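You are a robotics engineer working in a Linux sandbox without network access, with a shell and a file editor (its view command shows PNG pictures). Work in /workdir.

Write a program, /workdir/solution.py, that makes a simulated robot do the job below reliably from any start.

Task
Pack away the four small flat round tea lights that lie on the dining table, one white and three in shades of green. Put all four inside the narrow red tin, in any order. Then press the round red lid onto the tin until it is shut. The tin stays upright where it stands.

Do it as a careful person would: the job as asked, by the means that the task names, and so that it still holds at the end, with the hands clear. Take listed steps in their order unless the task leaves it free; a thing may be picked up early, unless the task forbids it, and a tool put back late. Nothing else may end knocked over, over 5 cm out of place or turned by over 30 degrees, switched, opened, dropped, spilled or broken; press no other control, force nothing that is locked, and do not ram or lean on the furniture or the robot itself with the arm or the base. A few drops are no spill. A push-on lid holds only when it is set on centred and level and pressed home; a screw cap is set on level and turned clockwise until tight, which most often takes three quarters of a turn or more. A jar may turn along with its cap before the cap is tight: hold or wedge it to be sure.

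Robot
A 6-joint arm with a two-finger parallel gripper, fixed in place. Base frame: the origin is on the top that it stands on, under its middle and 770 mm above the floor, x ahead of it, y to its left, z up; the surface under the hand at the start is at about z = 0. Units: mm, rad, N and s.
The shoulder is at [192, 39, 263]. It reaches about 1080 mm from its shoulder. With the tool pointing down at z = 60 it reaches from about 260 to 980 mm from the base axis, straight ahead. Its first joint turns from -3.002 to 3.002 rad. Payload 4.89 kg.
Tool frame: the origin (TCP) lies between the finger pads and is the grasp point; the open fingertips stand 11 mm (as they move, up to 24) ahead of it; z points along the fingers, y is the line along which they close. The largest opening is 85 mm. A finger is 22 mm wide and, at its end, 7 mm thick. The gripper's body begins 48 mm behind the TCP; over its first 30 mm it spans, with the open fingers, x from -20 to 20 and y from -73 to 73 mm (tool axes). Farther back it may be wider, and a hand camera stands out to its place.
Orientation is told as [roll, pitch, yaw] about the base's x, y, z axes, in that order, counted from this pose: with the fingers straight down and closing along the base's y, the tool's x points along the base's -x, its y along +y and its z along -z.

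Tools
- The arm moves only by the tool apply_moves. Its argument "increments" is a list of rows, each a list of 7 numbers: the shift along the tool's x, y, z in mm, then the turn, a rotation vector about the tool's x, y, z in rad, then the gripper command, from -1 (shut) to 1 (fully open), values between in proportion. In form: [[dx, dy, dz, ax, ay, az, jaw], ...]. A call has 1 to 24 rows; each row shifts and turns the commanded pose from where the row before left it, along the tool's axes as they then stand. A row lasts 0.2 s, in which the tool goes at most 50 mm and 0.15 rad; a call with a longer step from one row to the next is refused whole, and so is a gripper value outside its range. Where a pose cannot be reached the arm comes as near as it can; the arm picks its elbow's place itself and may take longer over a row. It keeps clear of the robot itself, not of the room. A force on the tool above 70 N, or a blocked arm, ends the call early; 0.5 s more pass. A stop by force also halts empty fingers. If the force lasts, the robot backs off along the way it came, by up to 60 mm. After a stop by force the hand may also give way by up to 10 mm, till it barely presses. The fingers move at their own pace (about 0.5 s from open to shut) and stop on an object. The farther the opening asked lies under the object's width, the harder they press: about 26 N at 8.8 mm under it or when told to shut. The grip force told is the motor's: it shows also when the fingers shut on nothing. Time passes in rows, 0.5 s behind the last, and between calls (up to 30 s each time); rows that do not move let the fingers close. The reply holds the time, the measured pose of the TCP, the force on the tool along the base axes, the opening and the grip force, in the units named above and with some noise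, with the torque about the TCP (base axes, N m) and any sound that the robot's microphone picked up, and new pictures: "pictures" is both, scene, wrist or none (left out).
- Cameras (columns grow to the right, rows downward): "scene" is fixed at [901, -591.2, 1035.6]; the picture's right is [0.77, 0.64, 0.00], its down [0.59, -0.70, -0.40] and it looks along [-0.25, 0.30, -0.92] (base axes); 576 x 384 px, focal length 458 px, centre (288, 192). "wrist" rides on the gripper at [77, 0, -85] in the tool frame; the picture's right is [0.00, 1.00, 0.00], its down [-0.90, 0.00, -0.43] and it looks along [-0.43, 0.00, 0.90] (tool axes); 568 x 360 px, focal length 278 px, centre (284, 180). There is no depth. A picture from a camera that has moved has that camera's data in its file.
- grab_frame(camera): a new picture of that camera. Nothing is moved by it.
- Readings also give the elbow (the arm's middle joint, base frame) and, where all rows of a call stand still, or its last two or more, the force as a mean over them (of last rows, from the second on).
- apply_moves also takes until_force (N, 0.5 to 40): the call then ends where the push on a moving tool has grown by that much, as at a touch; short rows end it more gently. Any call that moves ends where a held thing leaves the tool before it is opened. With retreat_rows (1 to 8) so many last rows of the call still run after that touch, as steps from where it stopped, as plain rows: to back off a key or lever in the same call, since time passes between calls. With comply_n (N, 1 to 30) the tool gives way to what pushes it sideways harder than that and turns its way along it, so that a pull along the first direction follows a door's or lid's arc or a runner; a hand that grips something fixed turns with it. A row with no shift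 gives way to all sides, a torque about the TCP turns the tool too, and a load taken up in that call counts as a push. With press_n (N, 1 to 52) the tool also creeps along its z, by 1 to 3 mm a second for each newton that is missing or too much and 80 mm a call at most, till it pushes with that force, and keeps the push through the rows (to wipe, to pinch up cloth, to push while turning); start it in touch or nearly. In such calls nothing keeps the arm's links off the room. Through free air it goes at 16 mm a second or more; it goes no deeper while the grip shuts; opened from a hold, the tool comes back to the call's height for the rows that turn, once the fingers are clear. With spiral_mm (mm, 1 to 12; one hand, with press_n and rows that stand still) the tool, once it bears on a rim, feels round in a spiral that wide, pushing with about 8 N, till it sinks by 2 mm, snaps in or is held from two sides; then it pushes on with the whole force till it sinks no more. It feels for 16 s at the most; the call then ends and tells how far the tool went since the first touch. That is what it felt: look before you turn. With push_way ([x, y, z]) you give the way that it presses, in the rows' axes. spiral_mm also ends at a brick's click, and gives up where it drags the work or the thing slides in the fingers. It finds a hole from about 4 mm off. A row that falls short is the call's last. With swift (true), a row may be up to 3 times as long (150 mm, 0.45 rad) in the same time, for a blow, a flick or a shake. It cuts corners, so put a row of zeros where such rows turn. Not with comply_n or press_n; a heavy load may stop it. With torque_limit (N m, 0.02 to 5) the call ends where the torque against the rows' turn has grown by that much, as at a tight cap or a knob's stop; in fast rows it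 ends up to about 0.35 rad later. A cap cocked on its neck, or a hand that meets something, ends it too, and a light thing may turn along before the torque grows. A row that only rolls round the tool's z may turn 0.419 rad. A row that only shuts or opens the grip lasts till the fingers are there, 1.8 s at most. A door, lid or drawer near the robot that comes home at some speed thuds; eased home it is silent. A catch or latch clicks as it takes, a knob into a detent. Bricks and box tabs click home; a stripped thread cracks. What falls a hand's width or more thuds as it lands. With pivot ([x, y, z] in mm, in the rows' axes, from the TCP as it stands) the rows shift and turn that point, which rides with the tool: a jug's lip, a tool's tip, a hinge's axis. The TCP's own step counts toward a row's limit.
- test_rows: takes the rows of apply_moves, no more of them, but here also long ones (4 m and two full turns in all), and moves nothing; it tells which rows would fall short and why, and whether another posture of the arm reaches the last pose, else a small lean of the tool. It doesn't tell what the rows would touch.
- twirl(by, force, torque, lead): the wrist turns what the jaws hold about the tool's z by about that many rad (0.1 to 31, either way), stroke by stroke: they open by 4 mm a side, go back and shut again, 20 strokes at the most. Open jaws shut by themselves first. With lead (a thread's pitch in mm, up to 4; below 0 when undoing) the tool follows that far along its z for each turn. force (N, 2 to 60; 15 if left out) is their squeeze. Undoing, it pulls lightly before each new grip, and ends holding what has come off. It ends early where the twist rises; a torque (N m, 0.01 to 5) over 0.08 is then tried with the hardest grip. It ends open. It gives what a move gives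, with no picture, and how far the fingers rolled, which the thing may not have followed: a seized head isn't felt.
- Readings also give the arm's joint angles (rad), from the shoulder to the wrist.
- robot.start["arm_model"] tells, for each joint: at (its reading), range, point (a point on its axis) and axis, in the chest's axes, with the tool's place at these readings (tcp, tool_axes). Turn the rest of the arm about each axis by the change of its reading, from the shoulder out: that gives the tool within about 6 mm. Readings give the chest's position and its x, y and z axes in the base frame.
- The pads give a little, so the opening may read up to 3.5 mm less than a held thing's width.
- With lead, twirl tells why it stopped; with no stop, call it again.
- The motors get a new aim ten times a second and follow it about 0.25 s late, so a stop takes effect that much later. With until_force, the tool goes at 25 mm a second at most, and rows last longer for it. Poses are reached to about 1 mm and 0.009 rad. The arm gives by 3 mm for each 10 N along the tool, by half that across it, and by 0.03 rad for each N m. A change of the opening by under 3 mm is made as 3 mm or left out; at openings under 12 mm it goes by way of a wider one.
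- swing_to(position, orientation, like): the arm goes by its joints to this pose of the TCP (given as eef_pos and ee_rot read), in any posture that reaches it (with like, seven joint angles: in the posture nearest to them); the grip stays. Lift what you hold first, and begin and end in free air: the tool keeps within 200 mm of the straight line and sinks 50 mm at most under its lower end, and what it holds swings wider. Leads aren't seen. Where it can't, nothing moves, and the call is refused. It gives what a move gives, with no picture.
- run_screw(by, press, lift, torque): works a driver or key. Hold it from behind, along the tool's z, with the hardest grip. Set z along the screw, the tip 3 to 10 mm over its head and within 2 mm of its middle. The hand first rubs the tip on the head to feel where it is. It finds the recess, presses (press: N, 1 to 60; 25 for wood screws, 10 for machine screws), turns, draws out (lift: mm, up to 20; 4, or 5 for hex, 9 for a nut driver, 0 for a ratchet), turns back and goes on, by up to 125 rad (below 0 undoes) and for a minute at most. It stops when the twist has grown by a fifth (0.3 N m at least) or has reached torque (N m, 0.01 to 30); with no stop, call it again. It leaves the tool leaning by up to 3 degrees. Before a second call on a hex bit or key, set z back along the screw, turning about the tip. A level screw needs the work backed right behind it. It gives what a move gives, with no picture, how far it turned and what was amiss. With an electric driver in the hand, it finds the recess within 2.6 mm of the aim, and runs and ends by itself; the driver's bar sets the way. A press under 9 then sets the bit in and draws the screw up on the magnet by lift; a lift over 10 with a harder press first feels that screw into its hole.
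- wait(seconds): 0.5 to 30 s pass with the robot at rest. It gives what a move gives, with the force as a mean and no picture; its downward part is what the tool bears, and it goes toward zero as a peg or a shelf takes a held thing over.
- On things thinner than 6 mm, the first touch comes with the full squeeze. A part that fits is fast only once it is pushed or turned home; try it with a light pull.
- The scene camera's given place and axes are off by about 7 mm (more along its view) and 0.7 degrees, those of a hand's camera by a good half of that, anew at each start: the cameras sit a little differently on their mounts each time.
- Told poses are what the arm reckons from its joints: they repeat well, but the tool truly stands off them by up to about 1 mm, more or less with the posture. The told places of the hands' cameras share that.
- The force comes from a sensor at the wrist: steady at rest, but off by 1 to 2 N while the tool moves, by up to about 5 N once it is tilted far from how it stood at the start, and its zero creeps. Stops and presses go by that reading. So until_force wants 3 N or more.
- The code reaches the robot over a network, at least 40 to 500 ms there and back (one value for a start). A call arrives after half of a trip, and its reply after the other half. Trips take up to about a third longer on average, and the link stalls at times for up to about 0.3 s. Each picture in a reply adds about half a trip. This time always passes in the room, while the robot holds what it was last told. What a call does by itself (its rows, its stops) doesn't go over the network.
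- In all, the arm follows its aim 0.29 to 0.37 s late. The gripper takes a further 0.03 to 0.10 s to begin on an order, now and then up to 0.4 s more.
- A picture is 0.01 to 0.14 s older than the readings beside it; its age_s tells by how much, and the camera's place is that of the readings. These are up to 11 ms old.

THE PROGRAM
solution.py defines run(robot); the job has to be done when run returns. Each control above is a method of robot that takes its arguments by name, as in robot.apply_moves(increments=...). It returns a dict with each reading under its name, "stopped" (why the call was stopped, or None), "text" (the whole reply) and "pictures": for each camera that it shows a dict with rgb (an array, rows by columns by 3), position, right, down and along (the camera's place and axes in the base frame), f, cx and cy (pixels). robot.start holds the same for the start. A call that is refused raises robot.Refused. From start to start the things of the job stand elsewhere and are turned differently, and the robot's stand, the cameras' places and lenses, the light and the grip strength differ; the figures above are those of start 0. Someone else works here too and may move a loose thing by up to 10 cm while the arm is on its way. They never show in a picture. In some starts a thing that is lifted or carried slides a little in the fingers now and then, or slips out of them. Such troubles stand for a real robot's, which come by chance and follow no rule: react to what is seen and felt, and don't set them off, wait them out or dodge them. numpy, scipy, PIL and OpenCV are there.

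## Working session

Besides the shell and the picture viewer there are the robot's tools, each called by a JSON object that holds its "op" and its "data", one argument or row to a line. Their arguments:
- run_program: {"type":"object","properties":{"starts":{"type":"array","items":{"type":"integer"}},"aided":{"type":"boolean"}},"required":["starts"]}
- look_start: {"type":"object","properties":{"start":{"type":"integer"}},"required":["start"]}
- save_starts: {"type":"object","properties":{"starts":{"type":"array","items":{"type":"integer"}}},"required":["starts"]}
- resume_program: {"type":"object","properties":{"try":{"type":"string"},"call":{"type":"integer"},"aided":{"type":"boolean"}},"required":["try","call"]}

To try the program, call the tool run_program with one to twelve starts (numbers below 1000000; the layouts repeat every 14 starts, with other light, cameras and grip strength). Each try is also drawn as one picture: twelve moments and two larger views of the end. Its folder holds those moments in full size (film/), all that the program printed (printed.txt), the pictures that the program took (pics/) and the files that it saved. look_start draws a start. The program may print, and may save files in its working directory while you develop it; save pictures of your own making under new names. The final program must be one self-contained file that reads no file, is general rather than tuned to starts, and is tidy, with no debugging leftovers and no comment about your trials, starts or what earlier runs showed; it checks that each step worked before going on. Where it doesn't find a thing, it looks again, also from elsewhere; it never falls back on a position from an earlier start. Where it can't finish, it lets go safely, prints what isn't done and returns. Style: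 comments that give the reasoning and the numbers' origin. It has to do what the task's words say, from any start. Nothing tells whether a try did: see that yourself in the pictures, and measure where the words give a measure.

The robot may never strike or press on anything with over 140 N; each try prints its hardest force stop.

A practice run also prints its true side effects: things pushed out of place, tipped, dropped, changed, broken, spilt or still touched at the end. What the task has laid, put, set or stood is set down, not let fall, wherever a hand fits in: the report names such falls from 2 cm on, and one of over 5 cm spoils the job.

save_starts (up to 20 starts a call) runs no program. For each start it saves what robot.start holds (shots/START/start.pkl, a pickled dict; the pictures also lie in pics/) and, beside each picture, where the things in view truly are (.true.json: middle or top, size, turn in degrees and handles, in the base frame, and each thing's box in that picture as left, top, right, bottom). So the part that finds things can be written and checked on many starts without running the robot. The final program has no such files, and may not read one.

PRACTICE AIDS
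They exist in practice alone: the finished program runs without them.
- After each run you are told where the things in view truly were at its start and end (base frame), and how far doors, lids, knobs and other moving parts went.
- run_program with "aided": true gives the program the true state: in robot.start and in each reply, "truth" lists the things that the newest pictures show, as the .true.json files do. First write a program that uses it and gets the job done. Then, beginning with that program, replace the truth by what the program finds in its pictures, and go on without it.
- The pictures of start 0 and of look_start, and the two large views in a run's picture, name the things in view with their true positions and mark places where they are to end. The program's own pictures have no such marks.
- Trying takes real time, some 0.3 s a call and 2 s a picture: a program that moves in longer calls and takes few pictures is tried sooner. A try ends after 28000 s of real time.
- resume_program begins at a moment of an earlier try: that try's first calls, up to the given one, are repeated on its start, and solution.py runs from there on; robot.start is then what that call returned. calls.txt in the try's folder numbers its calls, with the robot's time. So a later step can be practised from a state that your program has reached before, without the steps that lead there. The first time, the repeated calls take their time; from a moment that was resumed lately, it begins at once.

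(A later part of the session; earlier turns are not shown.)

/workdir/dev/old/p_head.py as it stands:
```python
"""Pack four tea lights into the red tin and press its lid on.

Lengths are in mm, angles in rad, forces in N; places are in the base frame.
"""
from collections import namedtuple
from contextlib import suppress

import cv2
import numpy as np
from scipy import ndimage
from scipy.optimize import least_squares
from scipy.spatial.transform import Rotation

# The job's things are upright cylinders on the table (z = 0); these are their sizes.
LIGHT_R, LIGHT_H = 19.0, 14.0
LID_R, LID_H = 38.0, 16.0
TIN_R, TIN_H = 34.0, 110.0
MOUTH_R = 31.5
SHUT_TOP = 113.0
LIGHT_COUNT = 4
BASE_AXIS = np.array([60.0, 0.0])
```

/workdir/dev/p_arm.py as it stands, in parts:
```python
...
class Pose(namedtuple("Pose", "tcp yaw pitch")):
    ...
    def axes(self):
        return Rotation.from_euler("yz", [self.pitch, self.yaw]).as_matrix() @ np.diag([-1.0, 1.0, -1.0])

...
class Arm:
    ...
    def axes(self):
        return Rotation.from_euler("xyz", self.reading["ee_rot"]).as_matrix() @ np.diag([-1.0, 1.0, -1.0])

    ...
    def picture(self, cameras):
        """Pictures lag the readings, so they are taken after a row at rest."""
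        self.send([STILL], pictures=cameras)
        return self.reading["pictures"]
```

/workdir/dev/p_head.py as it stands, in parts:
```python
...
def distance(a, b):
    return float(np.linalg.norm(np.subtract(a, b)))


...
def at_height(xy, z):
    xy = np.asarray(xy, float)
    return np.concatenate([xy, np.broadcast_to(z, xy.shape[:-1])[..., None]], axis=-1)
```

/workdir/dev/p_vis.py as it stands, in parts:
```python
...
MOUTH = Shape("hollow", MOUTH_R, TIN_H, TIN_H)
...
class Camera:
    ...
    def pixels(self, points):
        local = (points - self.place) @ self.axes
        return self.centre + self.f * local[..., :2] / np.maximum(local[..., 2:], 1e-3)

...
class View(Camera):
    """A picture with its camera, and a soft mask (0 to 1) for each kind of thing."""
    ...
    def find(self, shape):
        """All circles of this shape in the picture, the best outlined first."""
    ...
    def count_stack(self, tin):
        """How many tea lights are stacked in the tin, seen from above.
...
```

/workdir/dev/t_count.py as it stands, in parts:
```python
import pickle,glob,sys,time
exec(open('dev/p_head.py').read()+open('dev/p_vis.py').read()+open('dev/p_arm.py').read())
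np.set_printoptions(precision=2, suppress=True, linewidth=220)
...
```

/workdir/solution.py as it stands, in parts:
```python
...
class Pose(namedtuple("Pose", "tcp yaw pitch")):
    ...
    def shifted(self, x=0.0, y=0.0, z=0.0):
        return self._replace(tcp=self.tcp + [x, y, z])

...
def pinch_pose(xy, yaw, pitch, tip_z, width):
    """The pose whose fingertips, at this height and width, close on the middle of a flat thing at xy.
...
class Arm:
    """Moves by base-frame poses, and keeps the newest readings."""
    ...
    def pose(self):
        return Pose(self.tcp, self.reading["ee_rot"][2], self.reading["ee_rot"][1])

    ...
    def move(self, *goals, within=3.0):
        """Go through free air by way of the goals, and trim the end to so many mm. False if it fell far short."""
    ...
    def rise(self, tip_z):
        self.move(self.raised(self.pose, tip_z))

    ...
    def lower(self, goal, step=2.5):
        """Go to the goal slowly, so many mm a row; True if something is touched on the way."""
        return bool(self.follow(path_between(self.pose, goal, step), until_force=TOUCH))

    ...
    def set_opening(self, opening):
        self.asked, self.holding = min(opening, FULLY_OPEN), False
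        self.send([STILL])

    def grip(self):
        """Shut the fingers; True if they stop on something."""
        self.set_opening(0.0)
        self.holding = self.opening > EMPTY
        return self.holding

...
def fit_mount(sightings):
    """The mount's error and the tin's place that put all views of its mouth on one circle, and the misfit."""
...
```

{"op": "run_program", "data": {
  "starts": [100,101,102,103,104,105,106,107,108,109,110,111]
}}

```text
start 100: the program ran to its end; ended at 160 s after 87 calls; force stops 0; side effects: none; picture: runs/023_start100/film.png
truly, at the start (base frame, mm): tea light middle [100.0, 573.0, 7.0], turned -166.0 degrees; storage tin middle [179.0, 698.0, 55.0], turned 162.0 degrees; tea light middle [291.0, 913.0, 7.0], turned -44.0 degrees; tea light middle [298.0, 814.0, 7.0], turned 134.0 degrees; tea light middle [389.0, 672.0, 7.0], turned -45.0 degrees; teaspoon middle [-368.0, 283.0, 4.0], turned 45.0 degrees
truly, at the end (base frame, mm): storage tin middle [180.0, 698.0, 55.0], turned 162.0 degrees; storage tin lid middle [180.0, 698.0, 105.0], turned -26.0 degrees; salt dish middle [502.0, 926.0, 14.0], turned -45.0 degrees

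start 101: the program ran to its end; ended at 191 s after 92 calls; force stops 0; side effects: none; picture: runs/023_start101/film.png
truly, at the start (base frame, mm): tea light middle [128.0, 853.0, 7.0], turned -78.0 degrees; storage tin middle [190.0, 689.0, 55.0], turned -139.0 degrees; tea light middle [214.0, 807.0, 7.0], turned 163.0 degrees; tea light middle [354.0, 884.0, 7.0], turned 150.0 degrees; tea light middle [389.0, 672.0, 7.0], turned -45.0 degrees
truly, at the end (base frame, mm): storage tin middle [190.0, 690.0, 55.0], turned -139.0 degrees; storage tin lid middle [190.0, 690.0, 105.0], turned -25.0 degrees

start 102: the program ran to its end; ended at 167 s after 86 calls; force stops 0; side effects: none; picture: runs/023_start102/film.png
truly, at the start (base frame, mm): tea light middle [758.0, -35.0, 7.0], turned -145.0 degrees; storage tin middle [796.0, -331.0, 55.0], turned -118.0 degrees; tea light middle [1000.0, -239.0, 7.0], turned -46.0 degrees; tea light middle [979.0, -418.0, 7.0], turned 159.0 degrees; tea light middle [743.0, -459.0, 7.0], turned -135.0 degrees
truly, at the end (base frame, mm): storage tin middle [797.0, -331.0, 55.0], turned -118.0 degrees; storage tin lid middle [797.0, -331.0, 105.0], turned -117.0 degrees; salt dish middle [997.0, -573.0, 14.0], turned -135.0 degrees

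start 103: the program ran to its end; ended at 167 s after 88 calls; force stops 0; side effects: none; picture: runs/023_start103/film.png
truly, at the start (base frame, mm): tea light middle [297.0, -512.0, 7.0], turned -81.0 degrees; storage tin middle [435.0, -500.0, 55.0], turned -143.0 degrees; tea light middle [512.0, -632.0, 7.0], turned 55.0 degrees; tea light middle [402.0, -879.0, 7.0], turned -153.0 degrees; tea light middle [200.0, -750.0, 7.0], turned 180.0 degrees
truly, at the end (base frame, mm): storage tin middle [436.0, -500.0, 55.0], turned -143.0 degrees; storage tin lid middle [436.0, -500.0, 105.0], turned -147.0 degrees

start 104: the program ran to its end; ended at 161 s after 86 calls; force stops 0; side effects: none; picture: runs/023_start104/film.png
truly, at the start (base frame, mm): tea light middle [886.0, 423.0, 7.0], turned 19.0 degrees; storage tin middle [751.0, 399.0, 55.0], turned -151.0 degrees; tea light middle [826.0, 514.0, 7.0], turned 49.0 degrees; tea light middle [951.0, 408.0, 7.0], turned -78.0 degrees; tea light middle [850.0, 200.0, 7.0], turned -90.0 degrees; cocoa mug middle [20.0, 545.0, 43.0], turned -90.0 degrees; teaspoon middle [40.0, 460.0, 4.0], turned 0.0 degrees; lid middle [-100.0, 420.0, 98.0], turned 8.0 degrees
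truly, at the end (base frame, mm): storage tin middle [752.0, 399.0, 55.0], turned -151.0 degrees; storage tin lid middle [752.0, 399.0, 105.0], turned -75.0 degrees; salt dish middle [1110.0, 300.0, 14.0], turned -90.0 degrees

start 105: the program ran to its end; ended at 166 s after 92 calls; force stops 0; side effects: none; picture: runs/023_start105/film.png
truly, at the start (base frame, mm): tea light middle [186.0, 581.0, 7.0], turned 101.0 degrees; storage tin middle [205.0, 764.0, 55.0], turned 81.0 degrees; tea light middle [214.0, 903.0, 7.0], turned -95.0 degrees; tea light middle [374.0, 812.0, 7.0], turned -9.0 degrees; tea light middle [389.0, 672.0, 7.0], turned -45.0 degrees; storage tin lid middle [311.0, 566.0, 8.0], turned -45.0 degrees
truly, at the end (base frame, mm): storage tin middle [206.0, 765.0, 55.0], turned 81.0 degrees; storage tin lid middle [206.0, 765.0, 105.0], turned -25.0 degrees; salt dish middle [502.0, 926.0, 14.0], turned -45.0 degrees

start 106: the program ran to its end; ended at 186 s after 88 calls; force stops 0; side effects: none; picture: runs/023_start106/film.png
truly, at the start (base frame, mm): tea light middle [830.0, 461.0, 7.0], turned 32.0 degrees; storage tin middle [906.0, 226.0, 55.0], turned 85.0 degrees; tea light middle [1092.0, 207.0, 7.0], turned -5.0 degrees; tea light middle [1028.0, 228.0, 7.0], turned -122.0 degrees; tea light middle [1050.0, 150.0, 7.0], turned -90.0 degrees; ink pad middle [200.0, 250.0, 6.0], turned 0.0 degrees; teaspoon middle [240.0, 410.0, 4.0], turned 0.0 degrees; card label middle [200.0, 140.0, 0.0], turned 0.0 degrees; cocoa mug middle [220.0, 495.0, 43.0], turned -90.0 degrees
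truly, at the end (base frame, mm): storage tin middle [908.0, 226.0, 55.0], turned 85.0 degrees; storage tin lid middle [908.0, 226.0, 105.0], turned -80.0 degrees

start 107: the program ran to its end; ended at 186 s after 86 calls; force stops 0; side effects: none; picture: runs/023_start107/film.png
truly, at the start (base frame, mm): tea light middle [758.0, 470.0, 7.0], turned 157.0 degrees; storage tin middle [818.0, 312.0, 55.0], turned 112.0 degrees; tea light middle [969.0, 456.0, 7.0], turned -35.0 degrees; tea light middle [847.0, 394.0, 7.0], turned -156.0 degrees; tea light middle [1000.0, 200.0, 7.0], turned -90.0 degrees; lid middle [50.0, 420.0, 98.0], turned 8.0 degrees; teaspoon middle [190.0, 460.0, 4.0], turned 0.0 degrees; cocoa mug middle [170.0, 545.0, 43.0], turned -90.0 degrees; ink pad middle [150.0, 300.0, 6.0], turned 0.0 degrees; honey jar middle [50.0, 420.0, 51.0], turned 8.0 degrees
truly, at the end (base frame, mm): storage tin middle [819.0, 312.0, 55.0], turned 112.0 degrees; storage tin lid middle [819.0, 312.0, 105.0], turned -76.0 degrees

start 108: the program ran to its end; ended at 172 s after 95 calls; force stops 0; side effects: none; picture: runs/023_start108/film.png
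truly, at the start (base frame, mm): tea light middle [897.0, -295.0, 7.0], turned -63.0 degrees; storage tin middle [621.0, -49.0, 55.0], turned -135.0 degrees; tea light middle [846.0, -332.0, 7.0], turned -27.0 degrees; tea light middle [858.0, -112.0, 7.0], turned -69.0 degrees; tea light middle [672.0, -389.0, 7.0], turned -135.0 degrees; storage tin lid middle [566.0, -311.0, 8.0], turned -135.0 degrees
truly, at the end (base frame, mm): storage tin middle [621.0, -49.0, 55.0], turned -136.0 degrees; storage tin lid middle [621.0, -49.0, 105.0], turned -105.0 degrees

start 109: the program ran to its end; ended at 165 s after 88 calls; force stops 0; side effects: none; picture: runs/023_start109/film.png
truly, at the start (base frame, mm): tea light middle [85.0, 791.0, 7.0], turned 79.0 degrees; storage tin middle [223.0, 692.0, 55.0], turned -174.0 degrees; tea light middle [311.0, 884.0, 7.0], turned 32.0 degrees; tea light middle [157.0, 584.0, 7.0], turned -64.0 degrees; tea light middle [389.0, 672.0, 7.0], turned -45.0 degrees; cocoa mug middle [-442.0, 329.0, 43.0], turned -45.0 degrees; teaspoon middle [-368.0, 283.0, 4.0], turned 45.0 degrees
truly, at the end (base frame, mm): storage tin middle [224.0, 693.0, 55.0], turned -174.0 degrees; storage tin lid middle [224.0, 693.0, 105.0], turned -30.0 degrees

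start 110: the program ran to its end; ended at 179 s after 93 calls; force stops 0; side effects: none; picture: runs/023_start110/film.png
truly, at the start (base frame, mm): tea light middle [370.0, -607.0, 7.0], turned 19.0 degrees; storage tin middle [320.0, -514.0, 55.0], turned -117.0 degrees; tea light middle [442.0, -952.0, 7.0], turned -97.0 degrees; tea light middle [368.0, -972.0, 7.0], turned 174.0 degrees; tea light middle [200.0, -850.0, 7.0], turned 180.0 degrees
truly, at the end (base frame, mm): storage tin middle [320.0, -515.0, 55.0], turned -117.0 degrees; storage tin lid middle [320.0, -515.0, 105.0], turned -157.0 degrees

start 111: the program ran to its end; ended at 177 s after 97 calls; force stops 0; side effects: none; picture: runs/023_start111/film.png
truly, at the start (base frame, mm): tea light middle [200.0, 596.0, 7.0], turned -86.0 degrees; storage tin middle [219.0, 861.0, 55.0], turned 116.0 degrees; tea light middle [327.0, 851.0, 7.0], turned 116.0 degrees; tea light middle [360.0, 937.0, 7.0], turned 111.0 degrees; tea light middle [459.0, 743.0, 7.0], turned -45.0 degrees
truly, at the end (base frame, mm): storage tin middle [219.0, 862.0, 55.0], turned 116.0 degrees; storage tin lid middle [219.0, 862.0, 105.0], turned -16.0 degrees; salt dish middle [572.0, 997.0, 14.0], turned -45.0 degrees
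```

```bash
cd /workdir && cmp solution.py runs/023_start100/solution.py && echo same-file; ls runs/023_start111 runs/023_start111/pics | head -70 | tr '\n' ' '; echo; sed -n '1,6p;70,100p' runs/023_start111/calls.txt | cut -c1-200; cat runs/023_start111/pics/$(ls runs/023_start111/pics | grep json | tail -1) | head -c 600
```

```text
same-file
runs/023_start111: calls.txt film film.png pics printed.txt solution.py  runs/023_start111/pics: 000_scene.json 000_scene.png 000_wrist.json 000_wrist.png 002_wrist.json 002_wrist.png 005_wrist.json 005_wrist.png 007_wrist.json 007_wrist.png 010_wrist.json 010_wrist.png 013_wrist.json 013_wrist.png 015_wrist.json 015_wrist.png 018_wrist.json 018_wrist.png 025_wrist.json 025_wrist.png 030_wrist.json 030_wrist.png 032_wrist.json 032_wrist.png 035_wrist.json 035_wrist.png 037_wrist.json 037_wrist.png 040_wrist.json 040_wrist.png 042_wrist.json 042_wrist.png 050_wrist.json 050_wrist.png 055_wrist.json 055_wrist.png 057_wrist.json 057_wrist.png 060_wrist.json 060_wrist.png 066_wrist.json 066_wrist.png 072_wrist.json 072_wrist.png 074_wrist.json 074_wrist.png 077_wrist.json 077_wrist.png 084_wrist.json 084_wrist.png 089_wrist.json 089_wrist.png 091_wrist.json 091_wrist.png 094_wrist.json 094_wrist.png 096_wrist.json 096_wrist.png 103_wrist.json 103_wrist.png 113_wrist.json 
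1 3.6 s apply_moves
2 4.6 s apply_moves
3 8.3 s apply_moves
4 9.3 s apply_moves
5 13.0 s apply_moves
6 14.0 s apply_moves
70 126.1 s apply_moves
71 127.7 s apply_moves
72 128.7 s apply_moves
73 131.2 s apply_moves
74 132.2 s apply_moves
75 134.1 s apply_moves
76 135.1 s apply_moves
77 136.2 s apply_moves
78 139.3 s apply_moves
79 141.2 s apply_moves
80 144.3 s apply_moves
81 145.3 s apply_moves
82 147.2 s apply_moves
83 148.2 s apply_moves
84 149.2 s apply_moves
85 150.2 s apply_moves
86 154.2 s apply_moves
87 157.7 s apply_moves
88 158.8 s apply_moves
89 160.2 s apply_moves
90 161.2 s apply_moves
91 162.9 s apply_moves
92 164.3 s apply_moves
93 167.8 s apply_moves
94 172.2 s apply_moves
95 175.0 s apply_moves
96 176.4 s apply_moves
97 177.4 s apply_moves
{"position": [197.1, 899.7, 248.6], "right": [0.8685, 0.4957, 0.0064], "down": [0.4439, -0.7834, 0.435], "along": [0.2207, -0.375, -0.9004], "f": 277.8, "cx": 284.0, "cy": 180.0, "age_s": 0.048}
```

View /workdir/runs/023_start111/film.png

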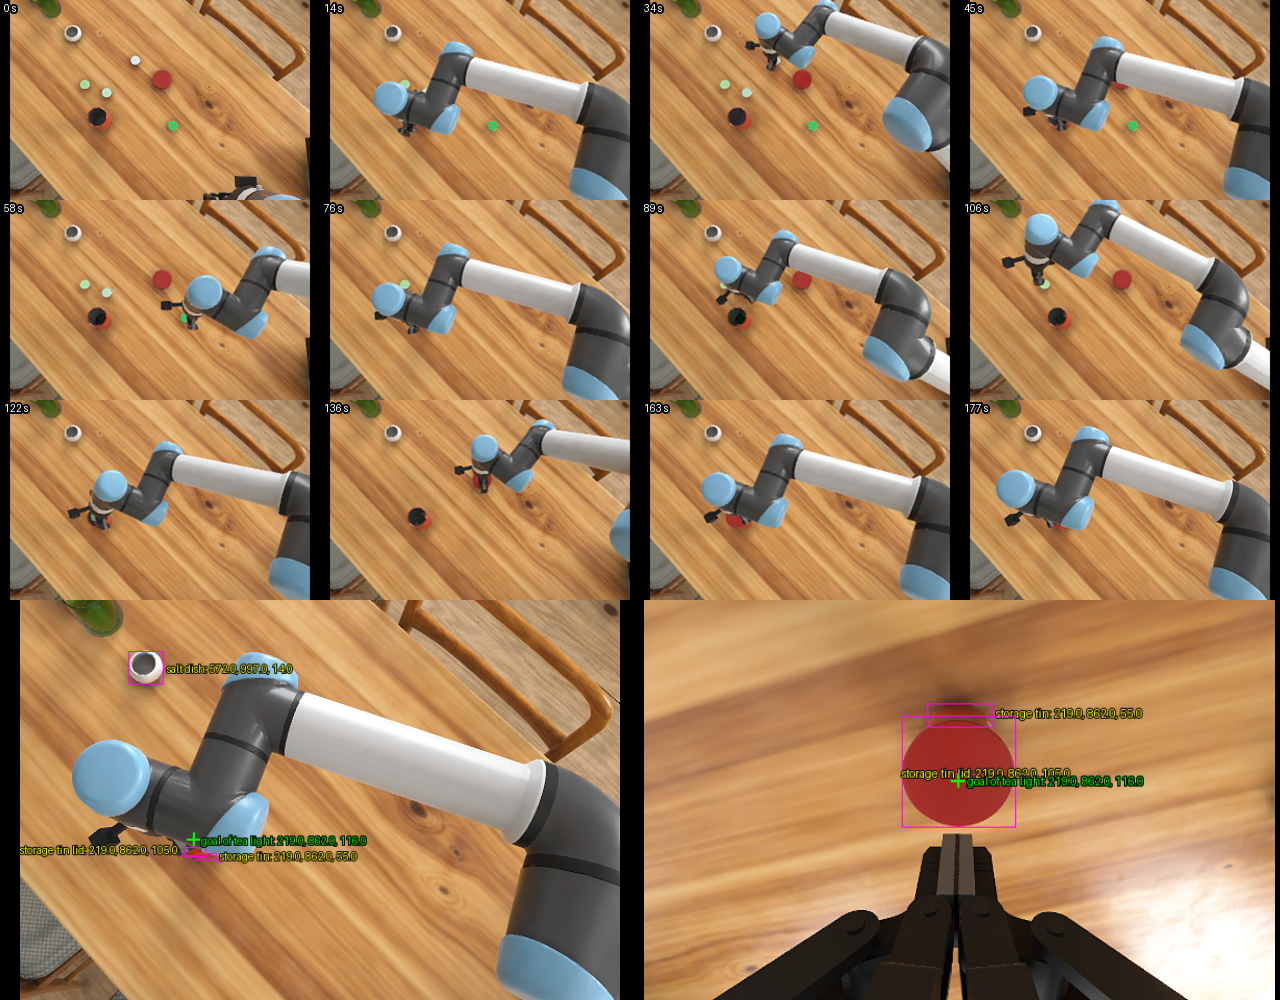

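```bash
cd /workdir && cat > dev/t_check.py <<'EOF'
import glob,json,sys,os
exec(open('dev/p_head.py').read()+open('dev/p_vis.py').read())
ims=[]
for r in sorted(glob.glob(f'runs/{sys.argv[1]}_*')):
    counts=[];last=None;tin=None
    for f in sorted(glob.glob(r+'/pics/*wrist.json'))[6:]:
        p=json.load(open(f)); p['rgb']=cv2.imread(f[:-4]+'png')[:,:,::-1]
        v=View(p)
        if not 235<v.place[2]<262 or abs(v.axes[2,2]+0.9)>0.03: continue
        m=[c for c in v.find(MOUTH) if c.support>0.8 and 30<distance(c.xy,v.place[:2])<56]
        if m:
            counts.append(v.count_stack(m[0].xy)); last=v,m[0].xy
    scenes=[os.path.basename(f)[:3] for f in sorted(glob.glob(r+'/pics/*scene.png'))][1:]
    print(r[5:],'counts',counts,'later scene pictures',scenes,'wrist',len(glob.glob(r+'/pics/*wrist.png')),repr(open(r+'/printed.txt').read()))
    v,m=last; u=v.pixels(at_height(m,90.)).round().astype(int)
    c=v.picture['rgb'][max(u[1]-75,0):u[1]+75,u[0]-75:u[0]+75][:,:,::-1]
    c=cv2.resize((255*(c/255.)**0.6).astype('u1'),(200,200))
    film=cv2.imread(r+'/film.png')
    im=np.hstack([film[0:200,10:310],film[400:600,330:630],c]).copy()
    cv2.putText(im,r[14:],(120,20),0,0.7,(255,255,255),2); ims.append(im)
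if len(ims)%2: ims.append(ims[0]*0)
cv2.imwrite('my/check.png',np.vstack([np.hstack(ims[k:k+2]) for k in range(0,len(ims),2)]))
EOF
python3 dev/t_check.py 023
```

```text
023_start100 counts [1, 2, 3, 4, 4] later scene pictures [] wrist 27 ''
023_start101 counts [1, 2, 3, 4, 4] later scene pictures [] wrist 30 ''
023_start102 counts [2, 3, 3, 4, 4] later scene pictures [] wrist 27 ''
023_start103 counts [2, 3, 4, 4, 4] later scene pictures [] wrist 27 ''
023_start104 counts [2, 2, 3, 4, 4] later scene pictures [] wrist 27 ''
023_start105 counts [2, 2, 3, 4, 4] later scene pictures [] wrist 30 ''
023_start106 counts [1, 2, 2, 4, 4] later scene pictures [] wrist 27 ''
023_start107 counts [2, 3, 4, 4, 4] later scene pictures [] wrist 27 ''
023_start108 counts [1, 2, 2, 3, 3] later scene pictures [] wrist 30 ''
023_start109 counts [1, 2, 3, 4, 4] later scene pictures [] wrist 27 ''
023_start110 counts [2, 3, 3, 4, 4] later scene pictures [] wrist 30 ''
023_start111 counts [2, 3, 3, 4, 4] later scene pictures [] wrist 30 ''
```

View /workdir/my/check.png

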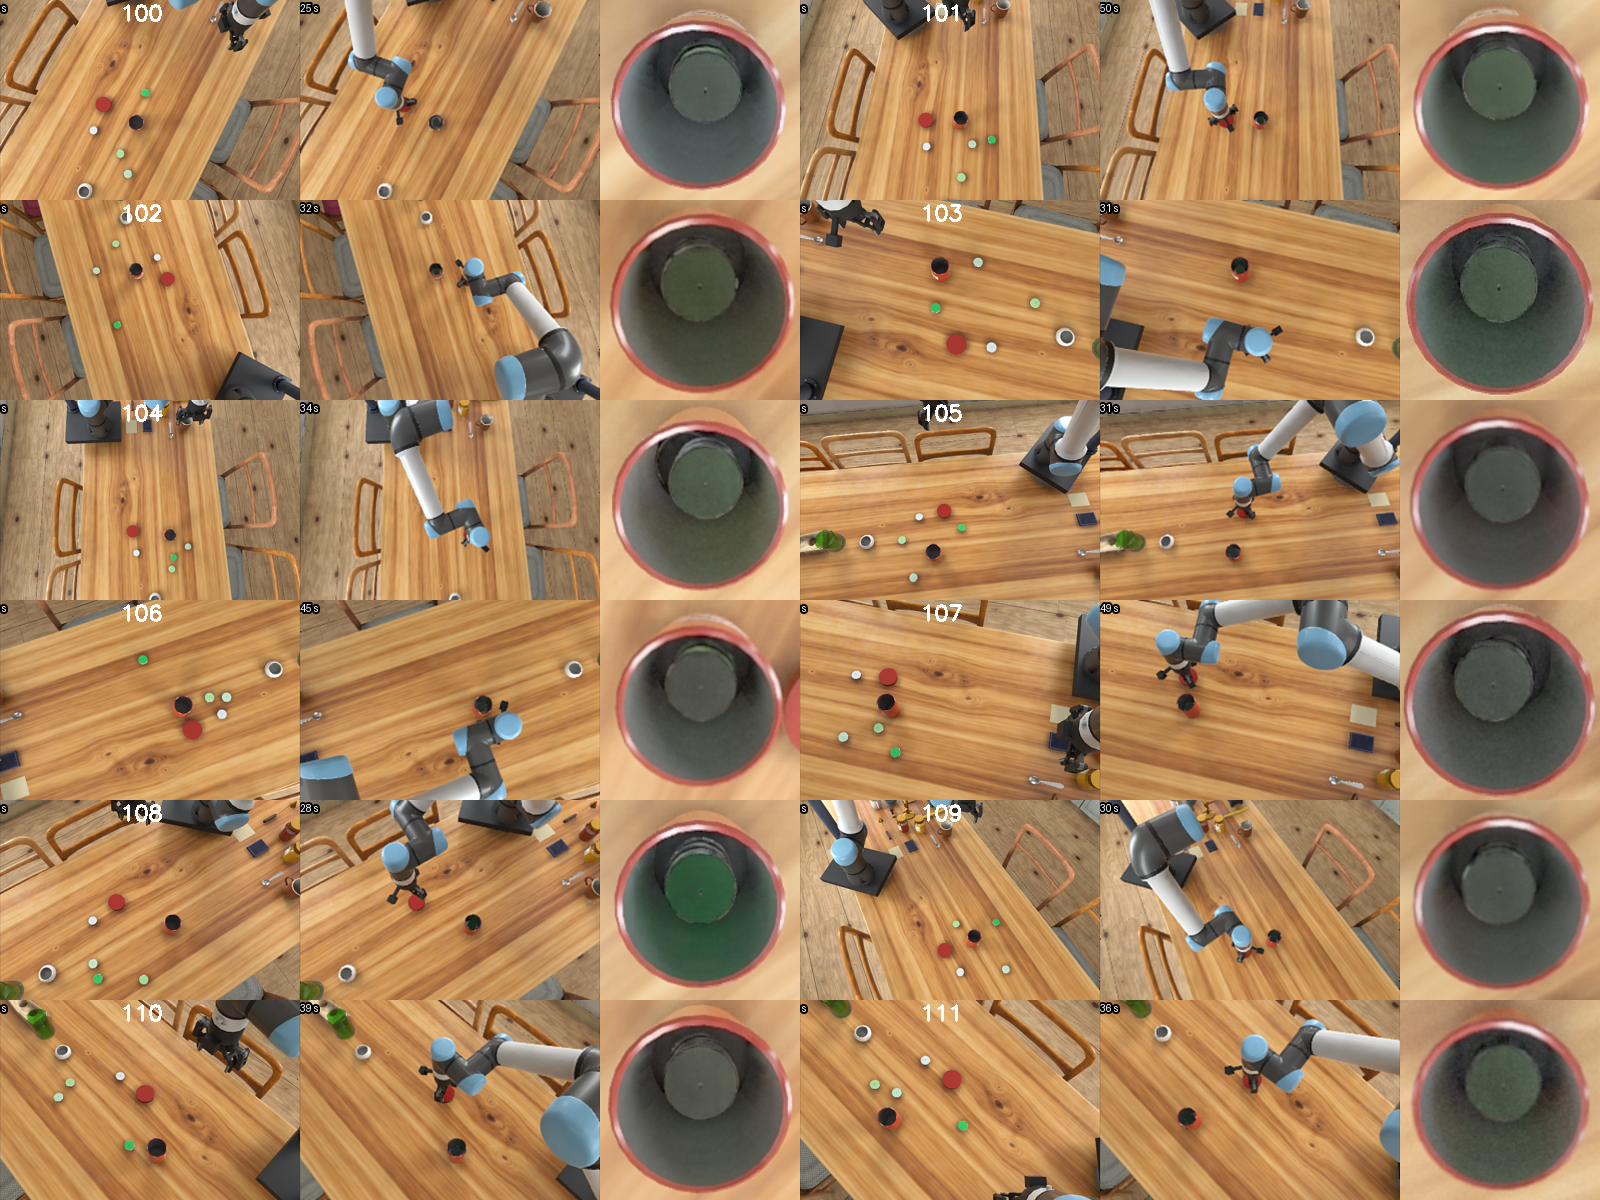

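```bash
cd /workdir && python3 - <<'EOF'
s=open('dev/t_check.py').read()
s=s.replace("exec(open('dev/p_head.py').read()+open('dev/p_vis.py').read())","exec(open('solution.py').read())\ndef load(f):\n    p=json.load(open(f)); p['rgb']=cv2.imread(f[:-4]+'png')[:,:,::-1]; return p")
s=s.replace("    counts=[];last=None;tin=None\n","""    counts=[];last=None;tin=None
    S=[(p,View(p).find(MOUTH)) for p in map(load,sorted(glob.glob(r+'/pics/*wrist.json'))[1:6])]
    mount,tin,mis=fit_mount([(p,c[0]) for p,c in S if c])
""")
s=s.replace("v=View(p)\n        if not","v=View(p,mount)\n        if not")
open('dev/t_check.py','w').write(s)
EOF
python3 dev/t_check.py 023
```

```text
023_start100 counts [1, 2, 3, 4, 4] later scene pictures [] wrist 27 ''
023_start101 counts [1, 2, 3, 4, 4] later scene pictures [] wrist 30 ''
023_start102 counts [1, 2, 3, 4, 4] later scene pictures [] wrist 27 ''
023_start103 counts [1, 2, 3, 4, 4] later scene pictures [] wrist 27 ''
023_start104 counts [2, 2, 3, 4, 4] later scene pictures [] wrist 27 ''
023_start105 counts [1, 2, 3, 4, 4] later scene pictures [] wrist 30 ''
023_start106 counts [1, 2, 3, 4, 4] later scene pictures [] wrist 27 ''
023_start107 counts [1, 2, 3, 4, 4] later scene pictures [] wrist 27 ''
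023_start108 counts [1, 2, 3, 4, 4] later scene pictures [] wrist 30 ''
023_start109 counts [1, 2, 3, 4, 4] later scene pictures [] wrist 27 ''
023_start110 counts [1, 2, 3, 4, 4] later scene pictures [] wrist 30 ''
023_start111 counts [2, 2, 3, 4, 4] later scene pictures [] wrist 30 ''
```

{"op": "run_program", "data": {
  "starts": [112,113,114,115,116,117,118,119,120,121,122,123]
}}

```text
start 112: the program ran to its end; ended at 182 s after 92 calls; force stops 0; side effects: none; picture: runs/024_start112/film.png
truly, at the start (base frame, mm): tea light middle [1045.0, -301.0, 7.0], turned 15.0 degrees; storage tin middle [820.0, -187.0, 55.0], turned 104.0 degrees; tea light middle [763.0, -276.0, 7.0], turned 157.0 degrees; tea light middle [734.0, -345.0, 7.0], turned 91.0 degrees; tea light middle [813.0, -530.0, 7.0], turned -135.0 degrees
truly, at the end (base frame, mm): storage tin middle [821.0, -187.0, 55.0], turned 104.0 degrees; storage tin lid middle [821.0, -187.0, 105.0], turned -115.0 degrees

start 113: the program ran to its end; ended at 183 s after 92 calls; force stops 0; side effects: none; picture: runs/024_start113/film.png
truly, at the start (base frame, mm): tea light middle [1015.0, 390.0, 7.0], turned 141.0 degrees; storage tin middle [836.0, 339.0, 55.0], turned -90.0 degrees; tea light middle [712.0, 430.0, 7.0], turned 117.0 degrees; tea light middle [845.0, 452.0, 7.0], turned 111.0 degrees; tea light middle [950.0, 200.0, 7.0], turned -90.0 degrees
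truly, at the end (base frame, mm): storage tin middle [837.0, 338.0, 55.0], turned -90.0 degrees; storage tin lid middle [837.0, 338.0, 105.0], turned -79.0 degrees

start 114: the program ran to its end; ended at 194 s after 88 calls; force stops 0; side effects: none; picture: runs/024_start114/film.png
truly, at the start (base frame, mm): tea light middle [100.0, 573.0, 7.0], turned -165.0 degrees; storage tin middle [179.0, 698.0, 55.0], turned 162.0 degrees; tea light middle [290.0, 913.0, 7.0], turned -44.0 degrees; tea light middle [297.0, 814.0, 7.0], turned 134.0 degrees; tea light middle [389.0, 672.0, 7.0], turned -45.0 degrees; storage tin lid middle [311.0, 566.0, 8.0], turned -45.0 degrees
truly, at the end (base frame, mm): storage tin middle [179.0, 699.0, 55.0], turned 162.0 degrees; storage tin lid middle [179.0, 699.0, 105.0], turned -25.0 degrees; salt dish middle [502.0, 927.0, 14.0], turned -45.0 degrees

start 115: the program ran to its end; ended at 149 s after 88 calls; force stops 0; side effects: none; picture: runs/024_start115/film.png
truly, at the start (base frame, mm): tea light middle [128.0, 853.0, 7.0], turned -78.0 degrees; storage tin middle [190.0, 689.0, 55.0], turned -139.0 degrees; tea light middle [214.0, 807.0, 7.0], turned 163.0 degrees; tea light middle [354.0, 884.0, 7.0], turned 150.0 degrees; tea light middle [389.0, 672.0, 7.0], turned -45.0 degrees; storage tin lid middle [311.0, 566.0, 8.0], turned -45.0 degrees
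truly, at the end (base frame, mm): storage tin middle [190.0, 690.0, 55.0], turned -139.0 degrees; storage tin lid middle [190.0, 690.0, 105.0], turned -25.0 degrees; salt dish middle [502.0, 926.0, 14.0], turned -45.0 degrees

start 116: the program ran to its end; ended at 155 s after 89 calls; force stops 0; side effects: none; picture: runs/024_start116/film.png
truly, at the start (base frame, mm): tea light middle [758.0, -35.0, 7.0], turned -146.0 degrees; storage tin middle [796.0, -331.0, 55.0], turned -118.0 degrees; tea light middle [1000.0, -239.0, 7.0], turned -46.0 degrees; tea light middle [979.0, -419.0, 7.0], turned 159.0 degrees; tea light middle [742.0, -460.0, 7.0], turned -135.0 degrees; storage tin lid middle [636.0, -382.0, 8.0], turned -135.0 degrees
truly, at the end (base frame, mm): storage tin middle [796.0, -332.0, 55.0], turned -118.0 degrees; storage tin lid middle [796.0, -332.0, 106.0], turned -120.0 degrees; salt dish middle [997.0, -573.0, 14.0], turned -135.0 degrees

start 117: the program ran to its end; ended at 158 s after 88 calls; force stops 0; side effects: none; picture: runs/024_start117/film.png
truly, at the start (base frame, mm): tea light middle [297.0, -512.0, 7.0], turned -81.0 degrees; storage tin middle [435.0, -500.0, 55.0], turned -143.0 degrees; tea light middle [512.0, -632.0, 7.0], turned 55.0 degrees; tea light middle [402.0, -879.0, 7.0], turned -153.0 degrees; tea light middle [200.0, -750.0, 7.0], turned 180.0 degrees; storage tin lid middle [180.0, -620.0, 8.0], turned 180.0 degrees
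truly, at the end (base frame, mm): storage tin middle [435.0, -501.0, 55.0], turned -143.0 degrees; storage tin lid middle [435.0, -501.0, 105.0], turned -149.0 degrees

start 118: the program ran to its end; ended at 159 s after 86 calls; force stops 0; side effects: none; picture: runs/024_start118/film.png
truly, at the start (base frame, mm): tea light middle [886.0, 423.0, 7.0], turned 19.0 degrees; storage tin middle [751.0, 399.0, 55.0], turned -151.0 degrees; tea light middle [826.0, 514.0, 7.0], turned 49.0 degrees; tea light middle [951.0, 408.0, 7.0], turned -78.0 degrees; tea light middle [850.0, 200.0, 7.0], turned -90.0 degrees
truly, at the end (base frame, mm): storage tin middle [752.0, 399.0, 55.0], turned -151.0 degrees; storage tin lid middle [752.0, 399.0, 105.0], turned -75.0 degrees; salt dish middle [1110.0, 300.0, 14.0], turned -90.0 degrees

start 119: the program ran to its end; ended at 163 s after 86 calls; force stops 0; side effects: none; picture: runs/024_start119/film.png
truly, at the start (base frame, mm): tea light middle [186.0, 581.0, 7.0], turned 101.0 degrees; storage tin middle [205.0, 764.0, 55.0], turned 81.0 degrees; tea light middle [214.0, 903.0, 7.0], turned -95.0 degrees; tea light middle [374.0, 812.0, 7.0], turned -9.0 degrees; tea light middle [389.0, 672.0, 7.0], turned -45.0 degrees
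truly, at the end (base frame, mm): storage tin middle [205.0, 764.0, 55.0], turned 81.0 degrees; storage tin lid middle [205.0, 764.0, 105.0], turned -25.0 degrees; salt dish middle [502.0, 926.0, 14.0], turned -45.0 degrees

start 120: the program ran to its end; ended at 279 s after 129 calls; force stops 0; side effects: none; picture: runs/024_start120/film.png
truly, at the start (base frame, mm): tea light middle [830.0, 461.0, 7.0], turned 32.0 degrees; storage tin middle [906.0, 226.0, 55.0], turned 85.0 degrees; tea light middle [1092.0, 207.0, 7.0], turned -5.0 degrees; tea light middle [1028.0, 228.0, 7.0], turned -122.0 degrees; tea light middle [1050.0, 150.0, 7.0], turned -90.0 degrees
truly, at the end (base frame, mm): storage tin middle [907.0, 226.0, 55.0], turned 85.0 degrees; storage tin lid middle [907.0, 226.0, 105.0], turned -80.0 degrees

start 121: the program ran to its end; ended at 165 s after 89 calls; force stops 0; side effects: none; picture: runs/024_start121/film.png
truly, at the start (base frame, mm): tea light middle [758.0, 470.0, 7.0], turned 157.0 degrees; storage tin middle [818.0, 312.0, 55.0], turned 112.0 degrees; tea light middle [969.0, 456.0, 7.0], turned -35.0 degrees; tea light middle [847.0, 394.0, 7.0], turned -156.0 degrees; tea light middle [1000.0, 200.0, 7.0], turned -90.0 degrees
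truly, at the end (base frame, mm): storage tin middle [819.0, 312.0, 55.0], turned 112.0 degrees; storage tin lid middle [819.0, 312.0, 105.0], turned -75.0 degrees

start 122: the program ran to its end; ended at 178 s after 90 calls; force stops 0; side effects: none; picture: runs/024_start122/film.png
truly, at the start (base frame, mm): tea light middle [897.0, -295.0, 7.0], turned -63.0 degrees; storage tin middle [621.0, -49.0, 55.0], turned -135.0 degrees; tea light middle [846.0, -332.0, 7.0], turned -27.0 degrees; tea light middle [858.0, -112.0, 7.0], turned -69.0 degrees; tea light middle [672.0, -389.0, 7.0], turned -135.0 degrees
truly, at the end (base frame, mm): storage tin middle [621.0, -50.0, 55.0], turned -135.0 degrees; storage tin lid middle [621.0, -50.0, 105.0], turned -108.0 degrees

start 123: the program ran to its end; ended at 214 s after 97 calls; force stops 0; side effects: none; picture: runs/024_start123/film.png
truly, at the start (base frame, mm): tea light middle [85.0, 791.0, 7.0], turned 79.0 degrees; storage tin middle [222.0, 692.0, 55.0], turned -174.0 degrees; tea light middle [311.0, 884.0, 7.0], turned 32.0 degrees; tea light middle [157.0, 584.0, 7.0], turned -64.0 degrees; tea light middle [389.0, 672.0, 7.0], turned -45.0 degrees; storage tin lid middle [311.0, 566.0, 8.0], turned -45.0 degrees
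truly, at the end (base frame, mm): storage tin middle [222.0, 693.0, 55.0], turned -174.0 degrees; storage tin lid middle [222.0, 693.0, 105.0], turned -29.0 degrees; salt dish middle [502.0, 927.0, 14.0], turned -45.0 degrees
```

```bash
cd /workdir && python3 dev/t_check.py 024; tail -14 runs/024_start116/calls.txt | tr '\n' ';'; echo; tail -14 runs/024_start117/calls.txt | tr '\n' ';'
```

```text
024_start112 counts [1, 2, 3, 4, 4] later scene pictures [] wrist 30 ''
024_start113 counts [1, 2, 3, 4, 4] later scene pictures [] wrist 30 ''
024_start114 counts [1, 2, 3, 4, 4] later scene pictures [] wrist 27 ''
024_start115 counts [1, 3, 3, 4, 4] later scene pictures [] wrist 27 ''
024_start116 counts [1, 2, 3, 4, 4] later scene pictures [] wrist 27 ''
024_start117 counts [1, 2, 3, 4, 4] later scene pictures [] wrist 27 ''
024_start118 counts [1, 2, 3, 4, 4] later scene pictures [] wrist 27 ''
024_start119 counts [1, 2, 3, 4, 4] later scene pictures [] wrist 27 ''
024_start120 counts [0, 1, 2, 3, 4, 4] later scene pictures ['035', '040', '042', '044', '046', '048', '052', '054', '113'] wrist 42 ''
024_start121 counts [1, 2, 3, 4, 4] later scene pictures [] wrist 27 ''
024_start122 counts [1, 2, 3, 4, 4] later scene pictures [] wrist 27 ''
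024_start123 counts [1, 2, 3, 4, 4] later scene pictures ['046'] wrist 30 ''
76 128.5 s apply_moves;77 129.4 s apply_moves;78 133.2 s apply_moves;79 137.0 s apply_moves;80 138.1 s apply_moves;81 139.4 s apply_moves;82 140.2 s apply_moves;83 141.8 s apply_moves;84 143.1 s apply_moves;85 146.5 s apply_moves;86 150.4 s apply_moves;87 153.1 s apply_moves;88 154.2 s apply_moves;89 155.1 s apply_moves;
75 129.8 s apply_moves;76 130.7 s apply_moves;77 134.5 s apply_moves;78 139.5 s apply_moves;79 140.6 s apply_moves;80 141.8 s apply_moves;81 142.7 s apply_moves;82 144.2 s apply_moves;83 145.5 s apply_moves;84 149.0 s apply_moves;85 153.0 s apply_moves;86 155.7 s apply_moves;87 156.9 s apply_moves;88 157.8 s apply_moves;
```

View /workdir/my/check.png

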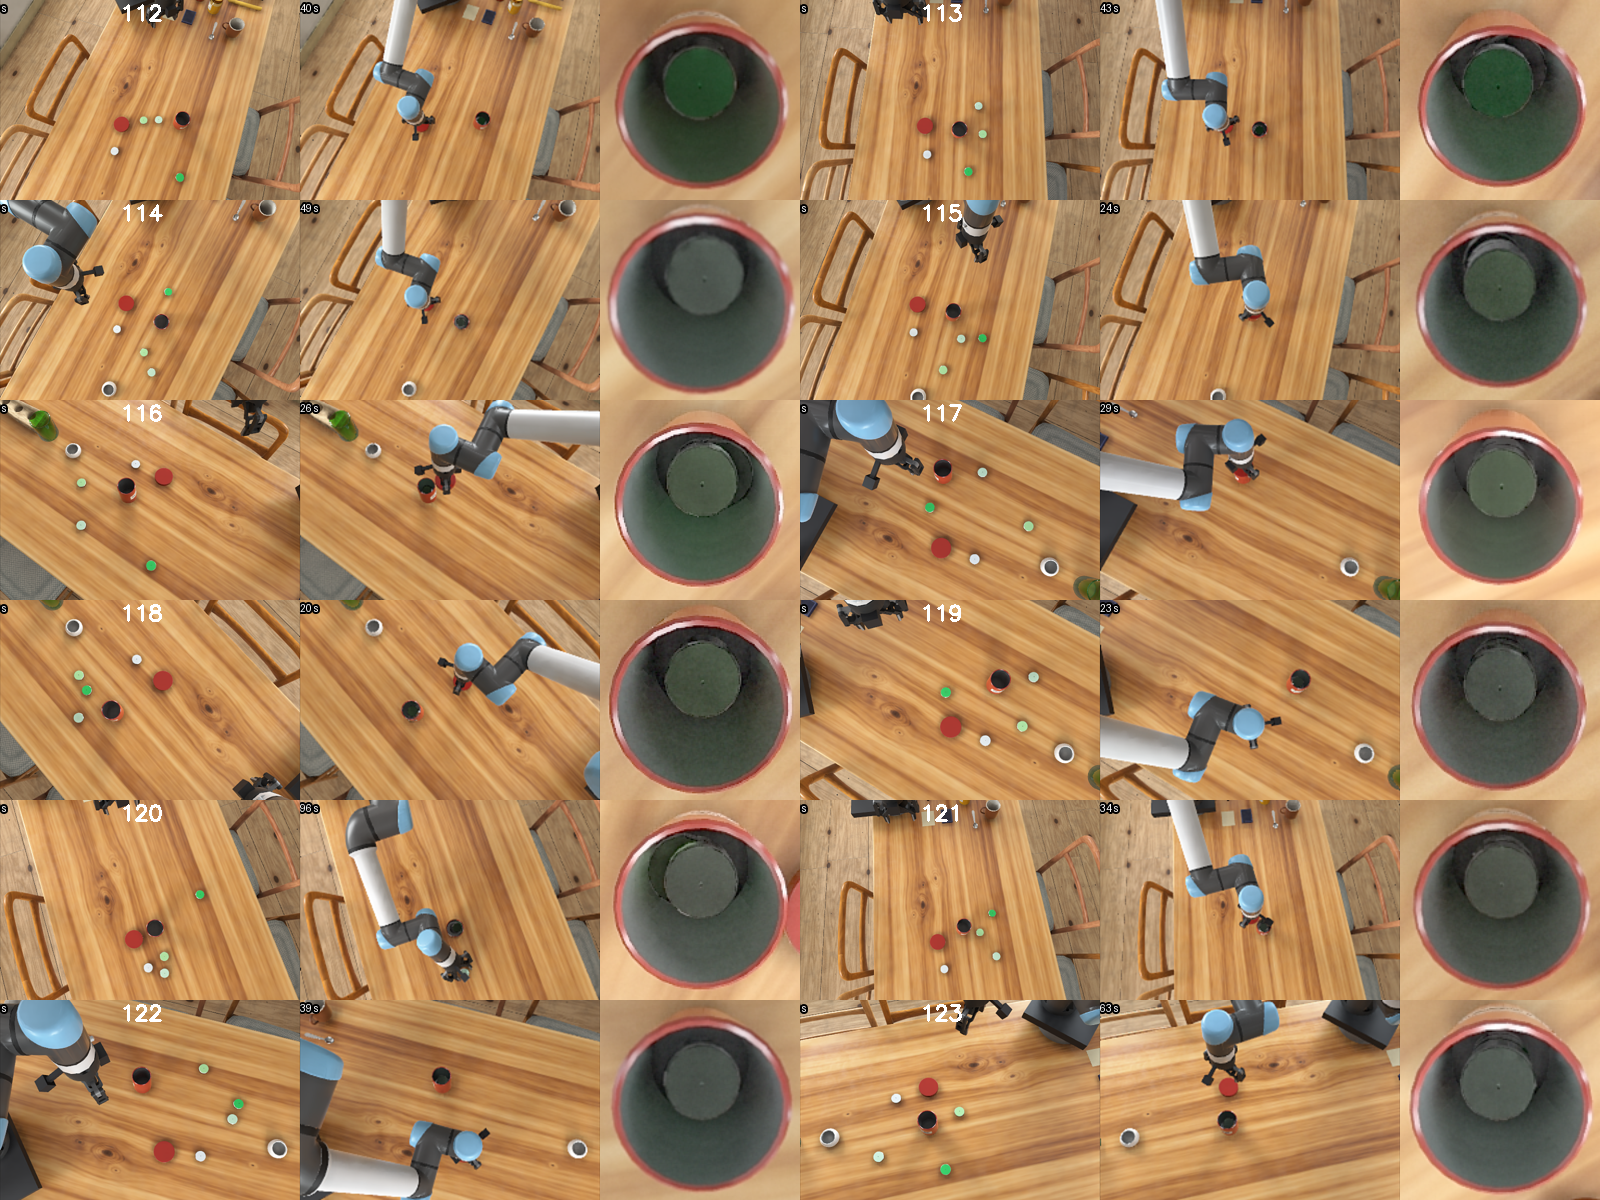

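View /workdir/runs/024_start120/film.png

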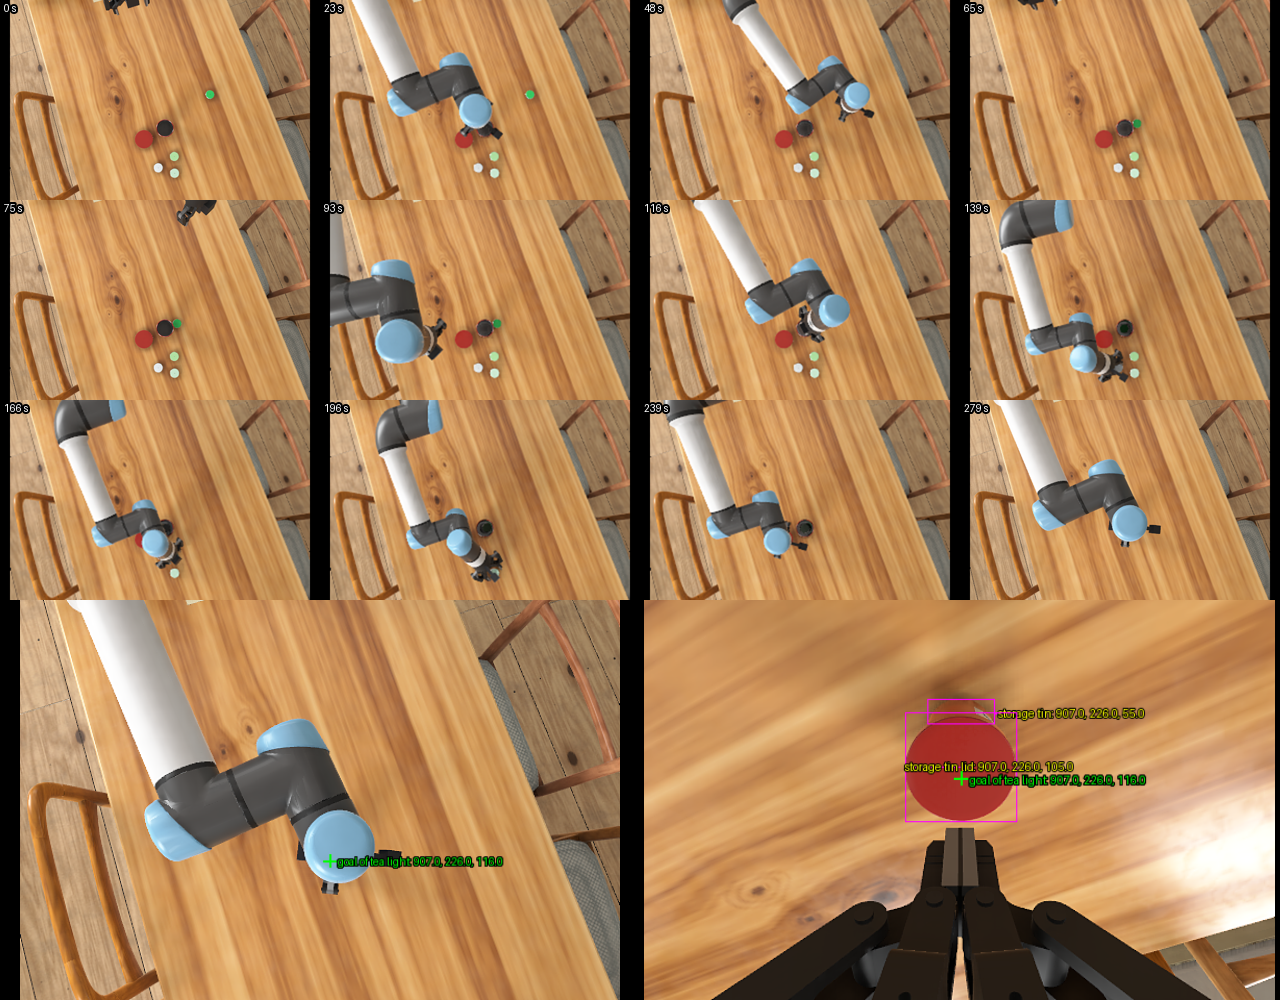

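```bash
cd /workdir && cp solution.py dev/final_v1.py && cat >> solution.py <<'EOF'


def run(robot):
    arm = Arm(robot)
    show = lambda tag: print(tag, arm.tcp, arm.opening, arm.reading['contact_force'], arm.reading.get('heard'), [(t['name'], t['centre'], t['tilt']) for t in arm.reading.get('truth', []) if 'tin' in t['name']])
    arm.set_opening(85); arm.picture('wrist'); show('before')
    g = pinch_pose(np.array([796., -332.]), arm.pose.yaw, 0.0, 101.0, 76)
    arm.move(g.shifted(z=30), within=1.0); arm.lower(g); arm.grip(); show('gripped')
    arm.move(g.shifted(z=30)); arm.picture('both'); show('lifted')
    arm.lower(g); arm.set_opening(85); arm.rise(200)
EOF
```

```text
(no output)
```

{"op": "resume_program", "data": {
  "try": "024_start116",
  "call": 89,
  "aided": true
}}

```text
start 116: the program ran to its end; ended at 172 s after 12 calls; force stops 0; side effects: none; picture: runs/025_start116/film.png
truly, at the start (base frame, mm): tea light middle [758.0, -35.0, 7.0], turned -146.0 degrees; storage tin middle [796.0, -331.0, 55.0], turned -118.0 degrees; tea light middle [1000.0, -239.0, 7.0], turned -46.0 degrees; tea light middle [979.0, -419.0, 7.0], turned 159.0 degrees; tea light middle [742.0, -460.0, 7.0], turned -135.0 degrees; storage tin lid middle [636.0, -382.0, 8.0], turned -135.0 degrees
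truly, at the end (base frame, mm): storage tin middle [798.0, -332.0, 55.0], turned -118.0 degrees; storage tin lid middle [798.0, -332.0, 106.0], turned -121.0 degrees; salt dish middle [997.0, -573.0, 14.0], turned -135.0 degrees
before [ 797.4 -331.4  225.3] 85.3 [0.5, 0.2, -0.6] None [('storage tin', [796.0, -332.0, 55.0], 0), ('storage tin lid', [796.0, -332.0, 106.0], 0)]
gripped [ 795.8 -332.4  116.2] 76.2 [0.4, -0.6, 2.8] None [('storage tin', [796.0, -332.0, 55.0], 0), ('storage tin lid', [796.0, -332.0, 106.0], 0)]
lifted [ 795.3 -332.   144.6] 76.2 [0.9, 0.3, -2.0] None [('storage tin', [796.0, -332.0, 83.0], 0), ('storage tin lid', [796.0, -332.0, 135.0], 0)]
```

```bash
cd /workdir && cp dev/final_v1.py solution.py && cmp solution.py runs/024_start116/solution.py && echo restored
```

```text
restored
```

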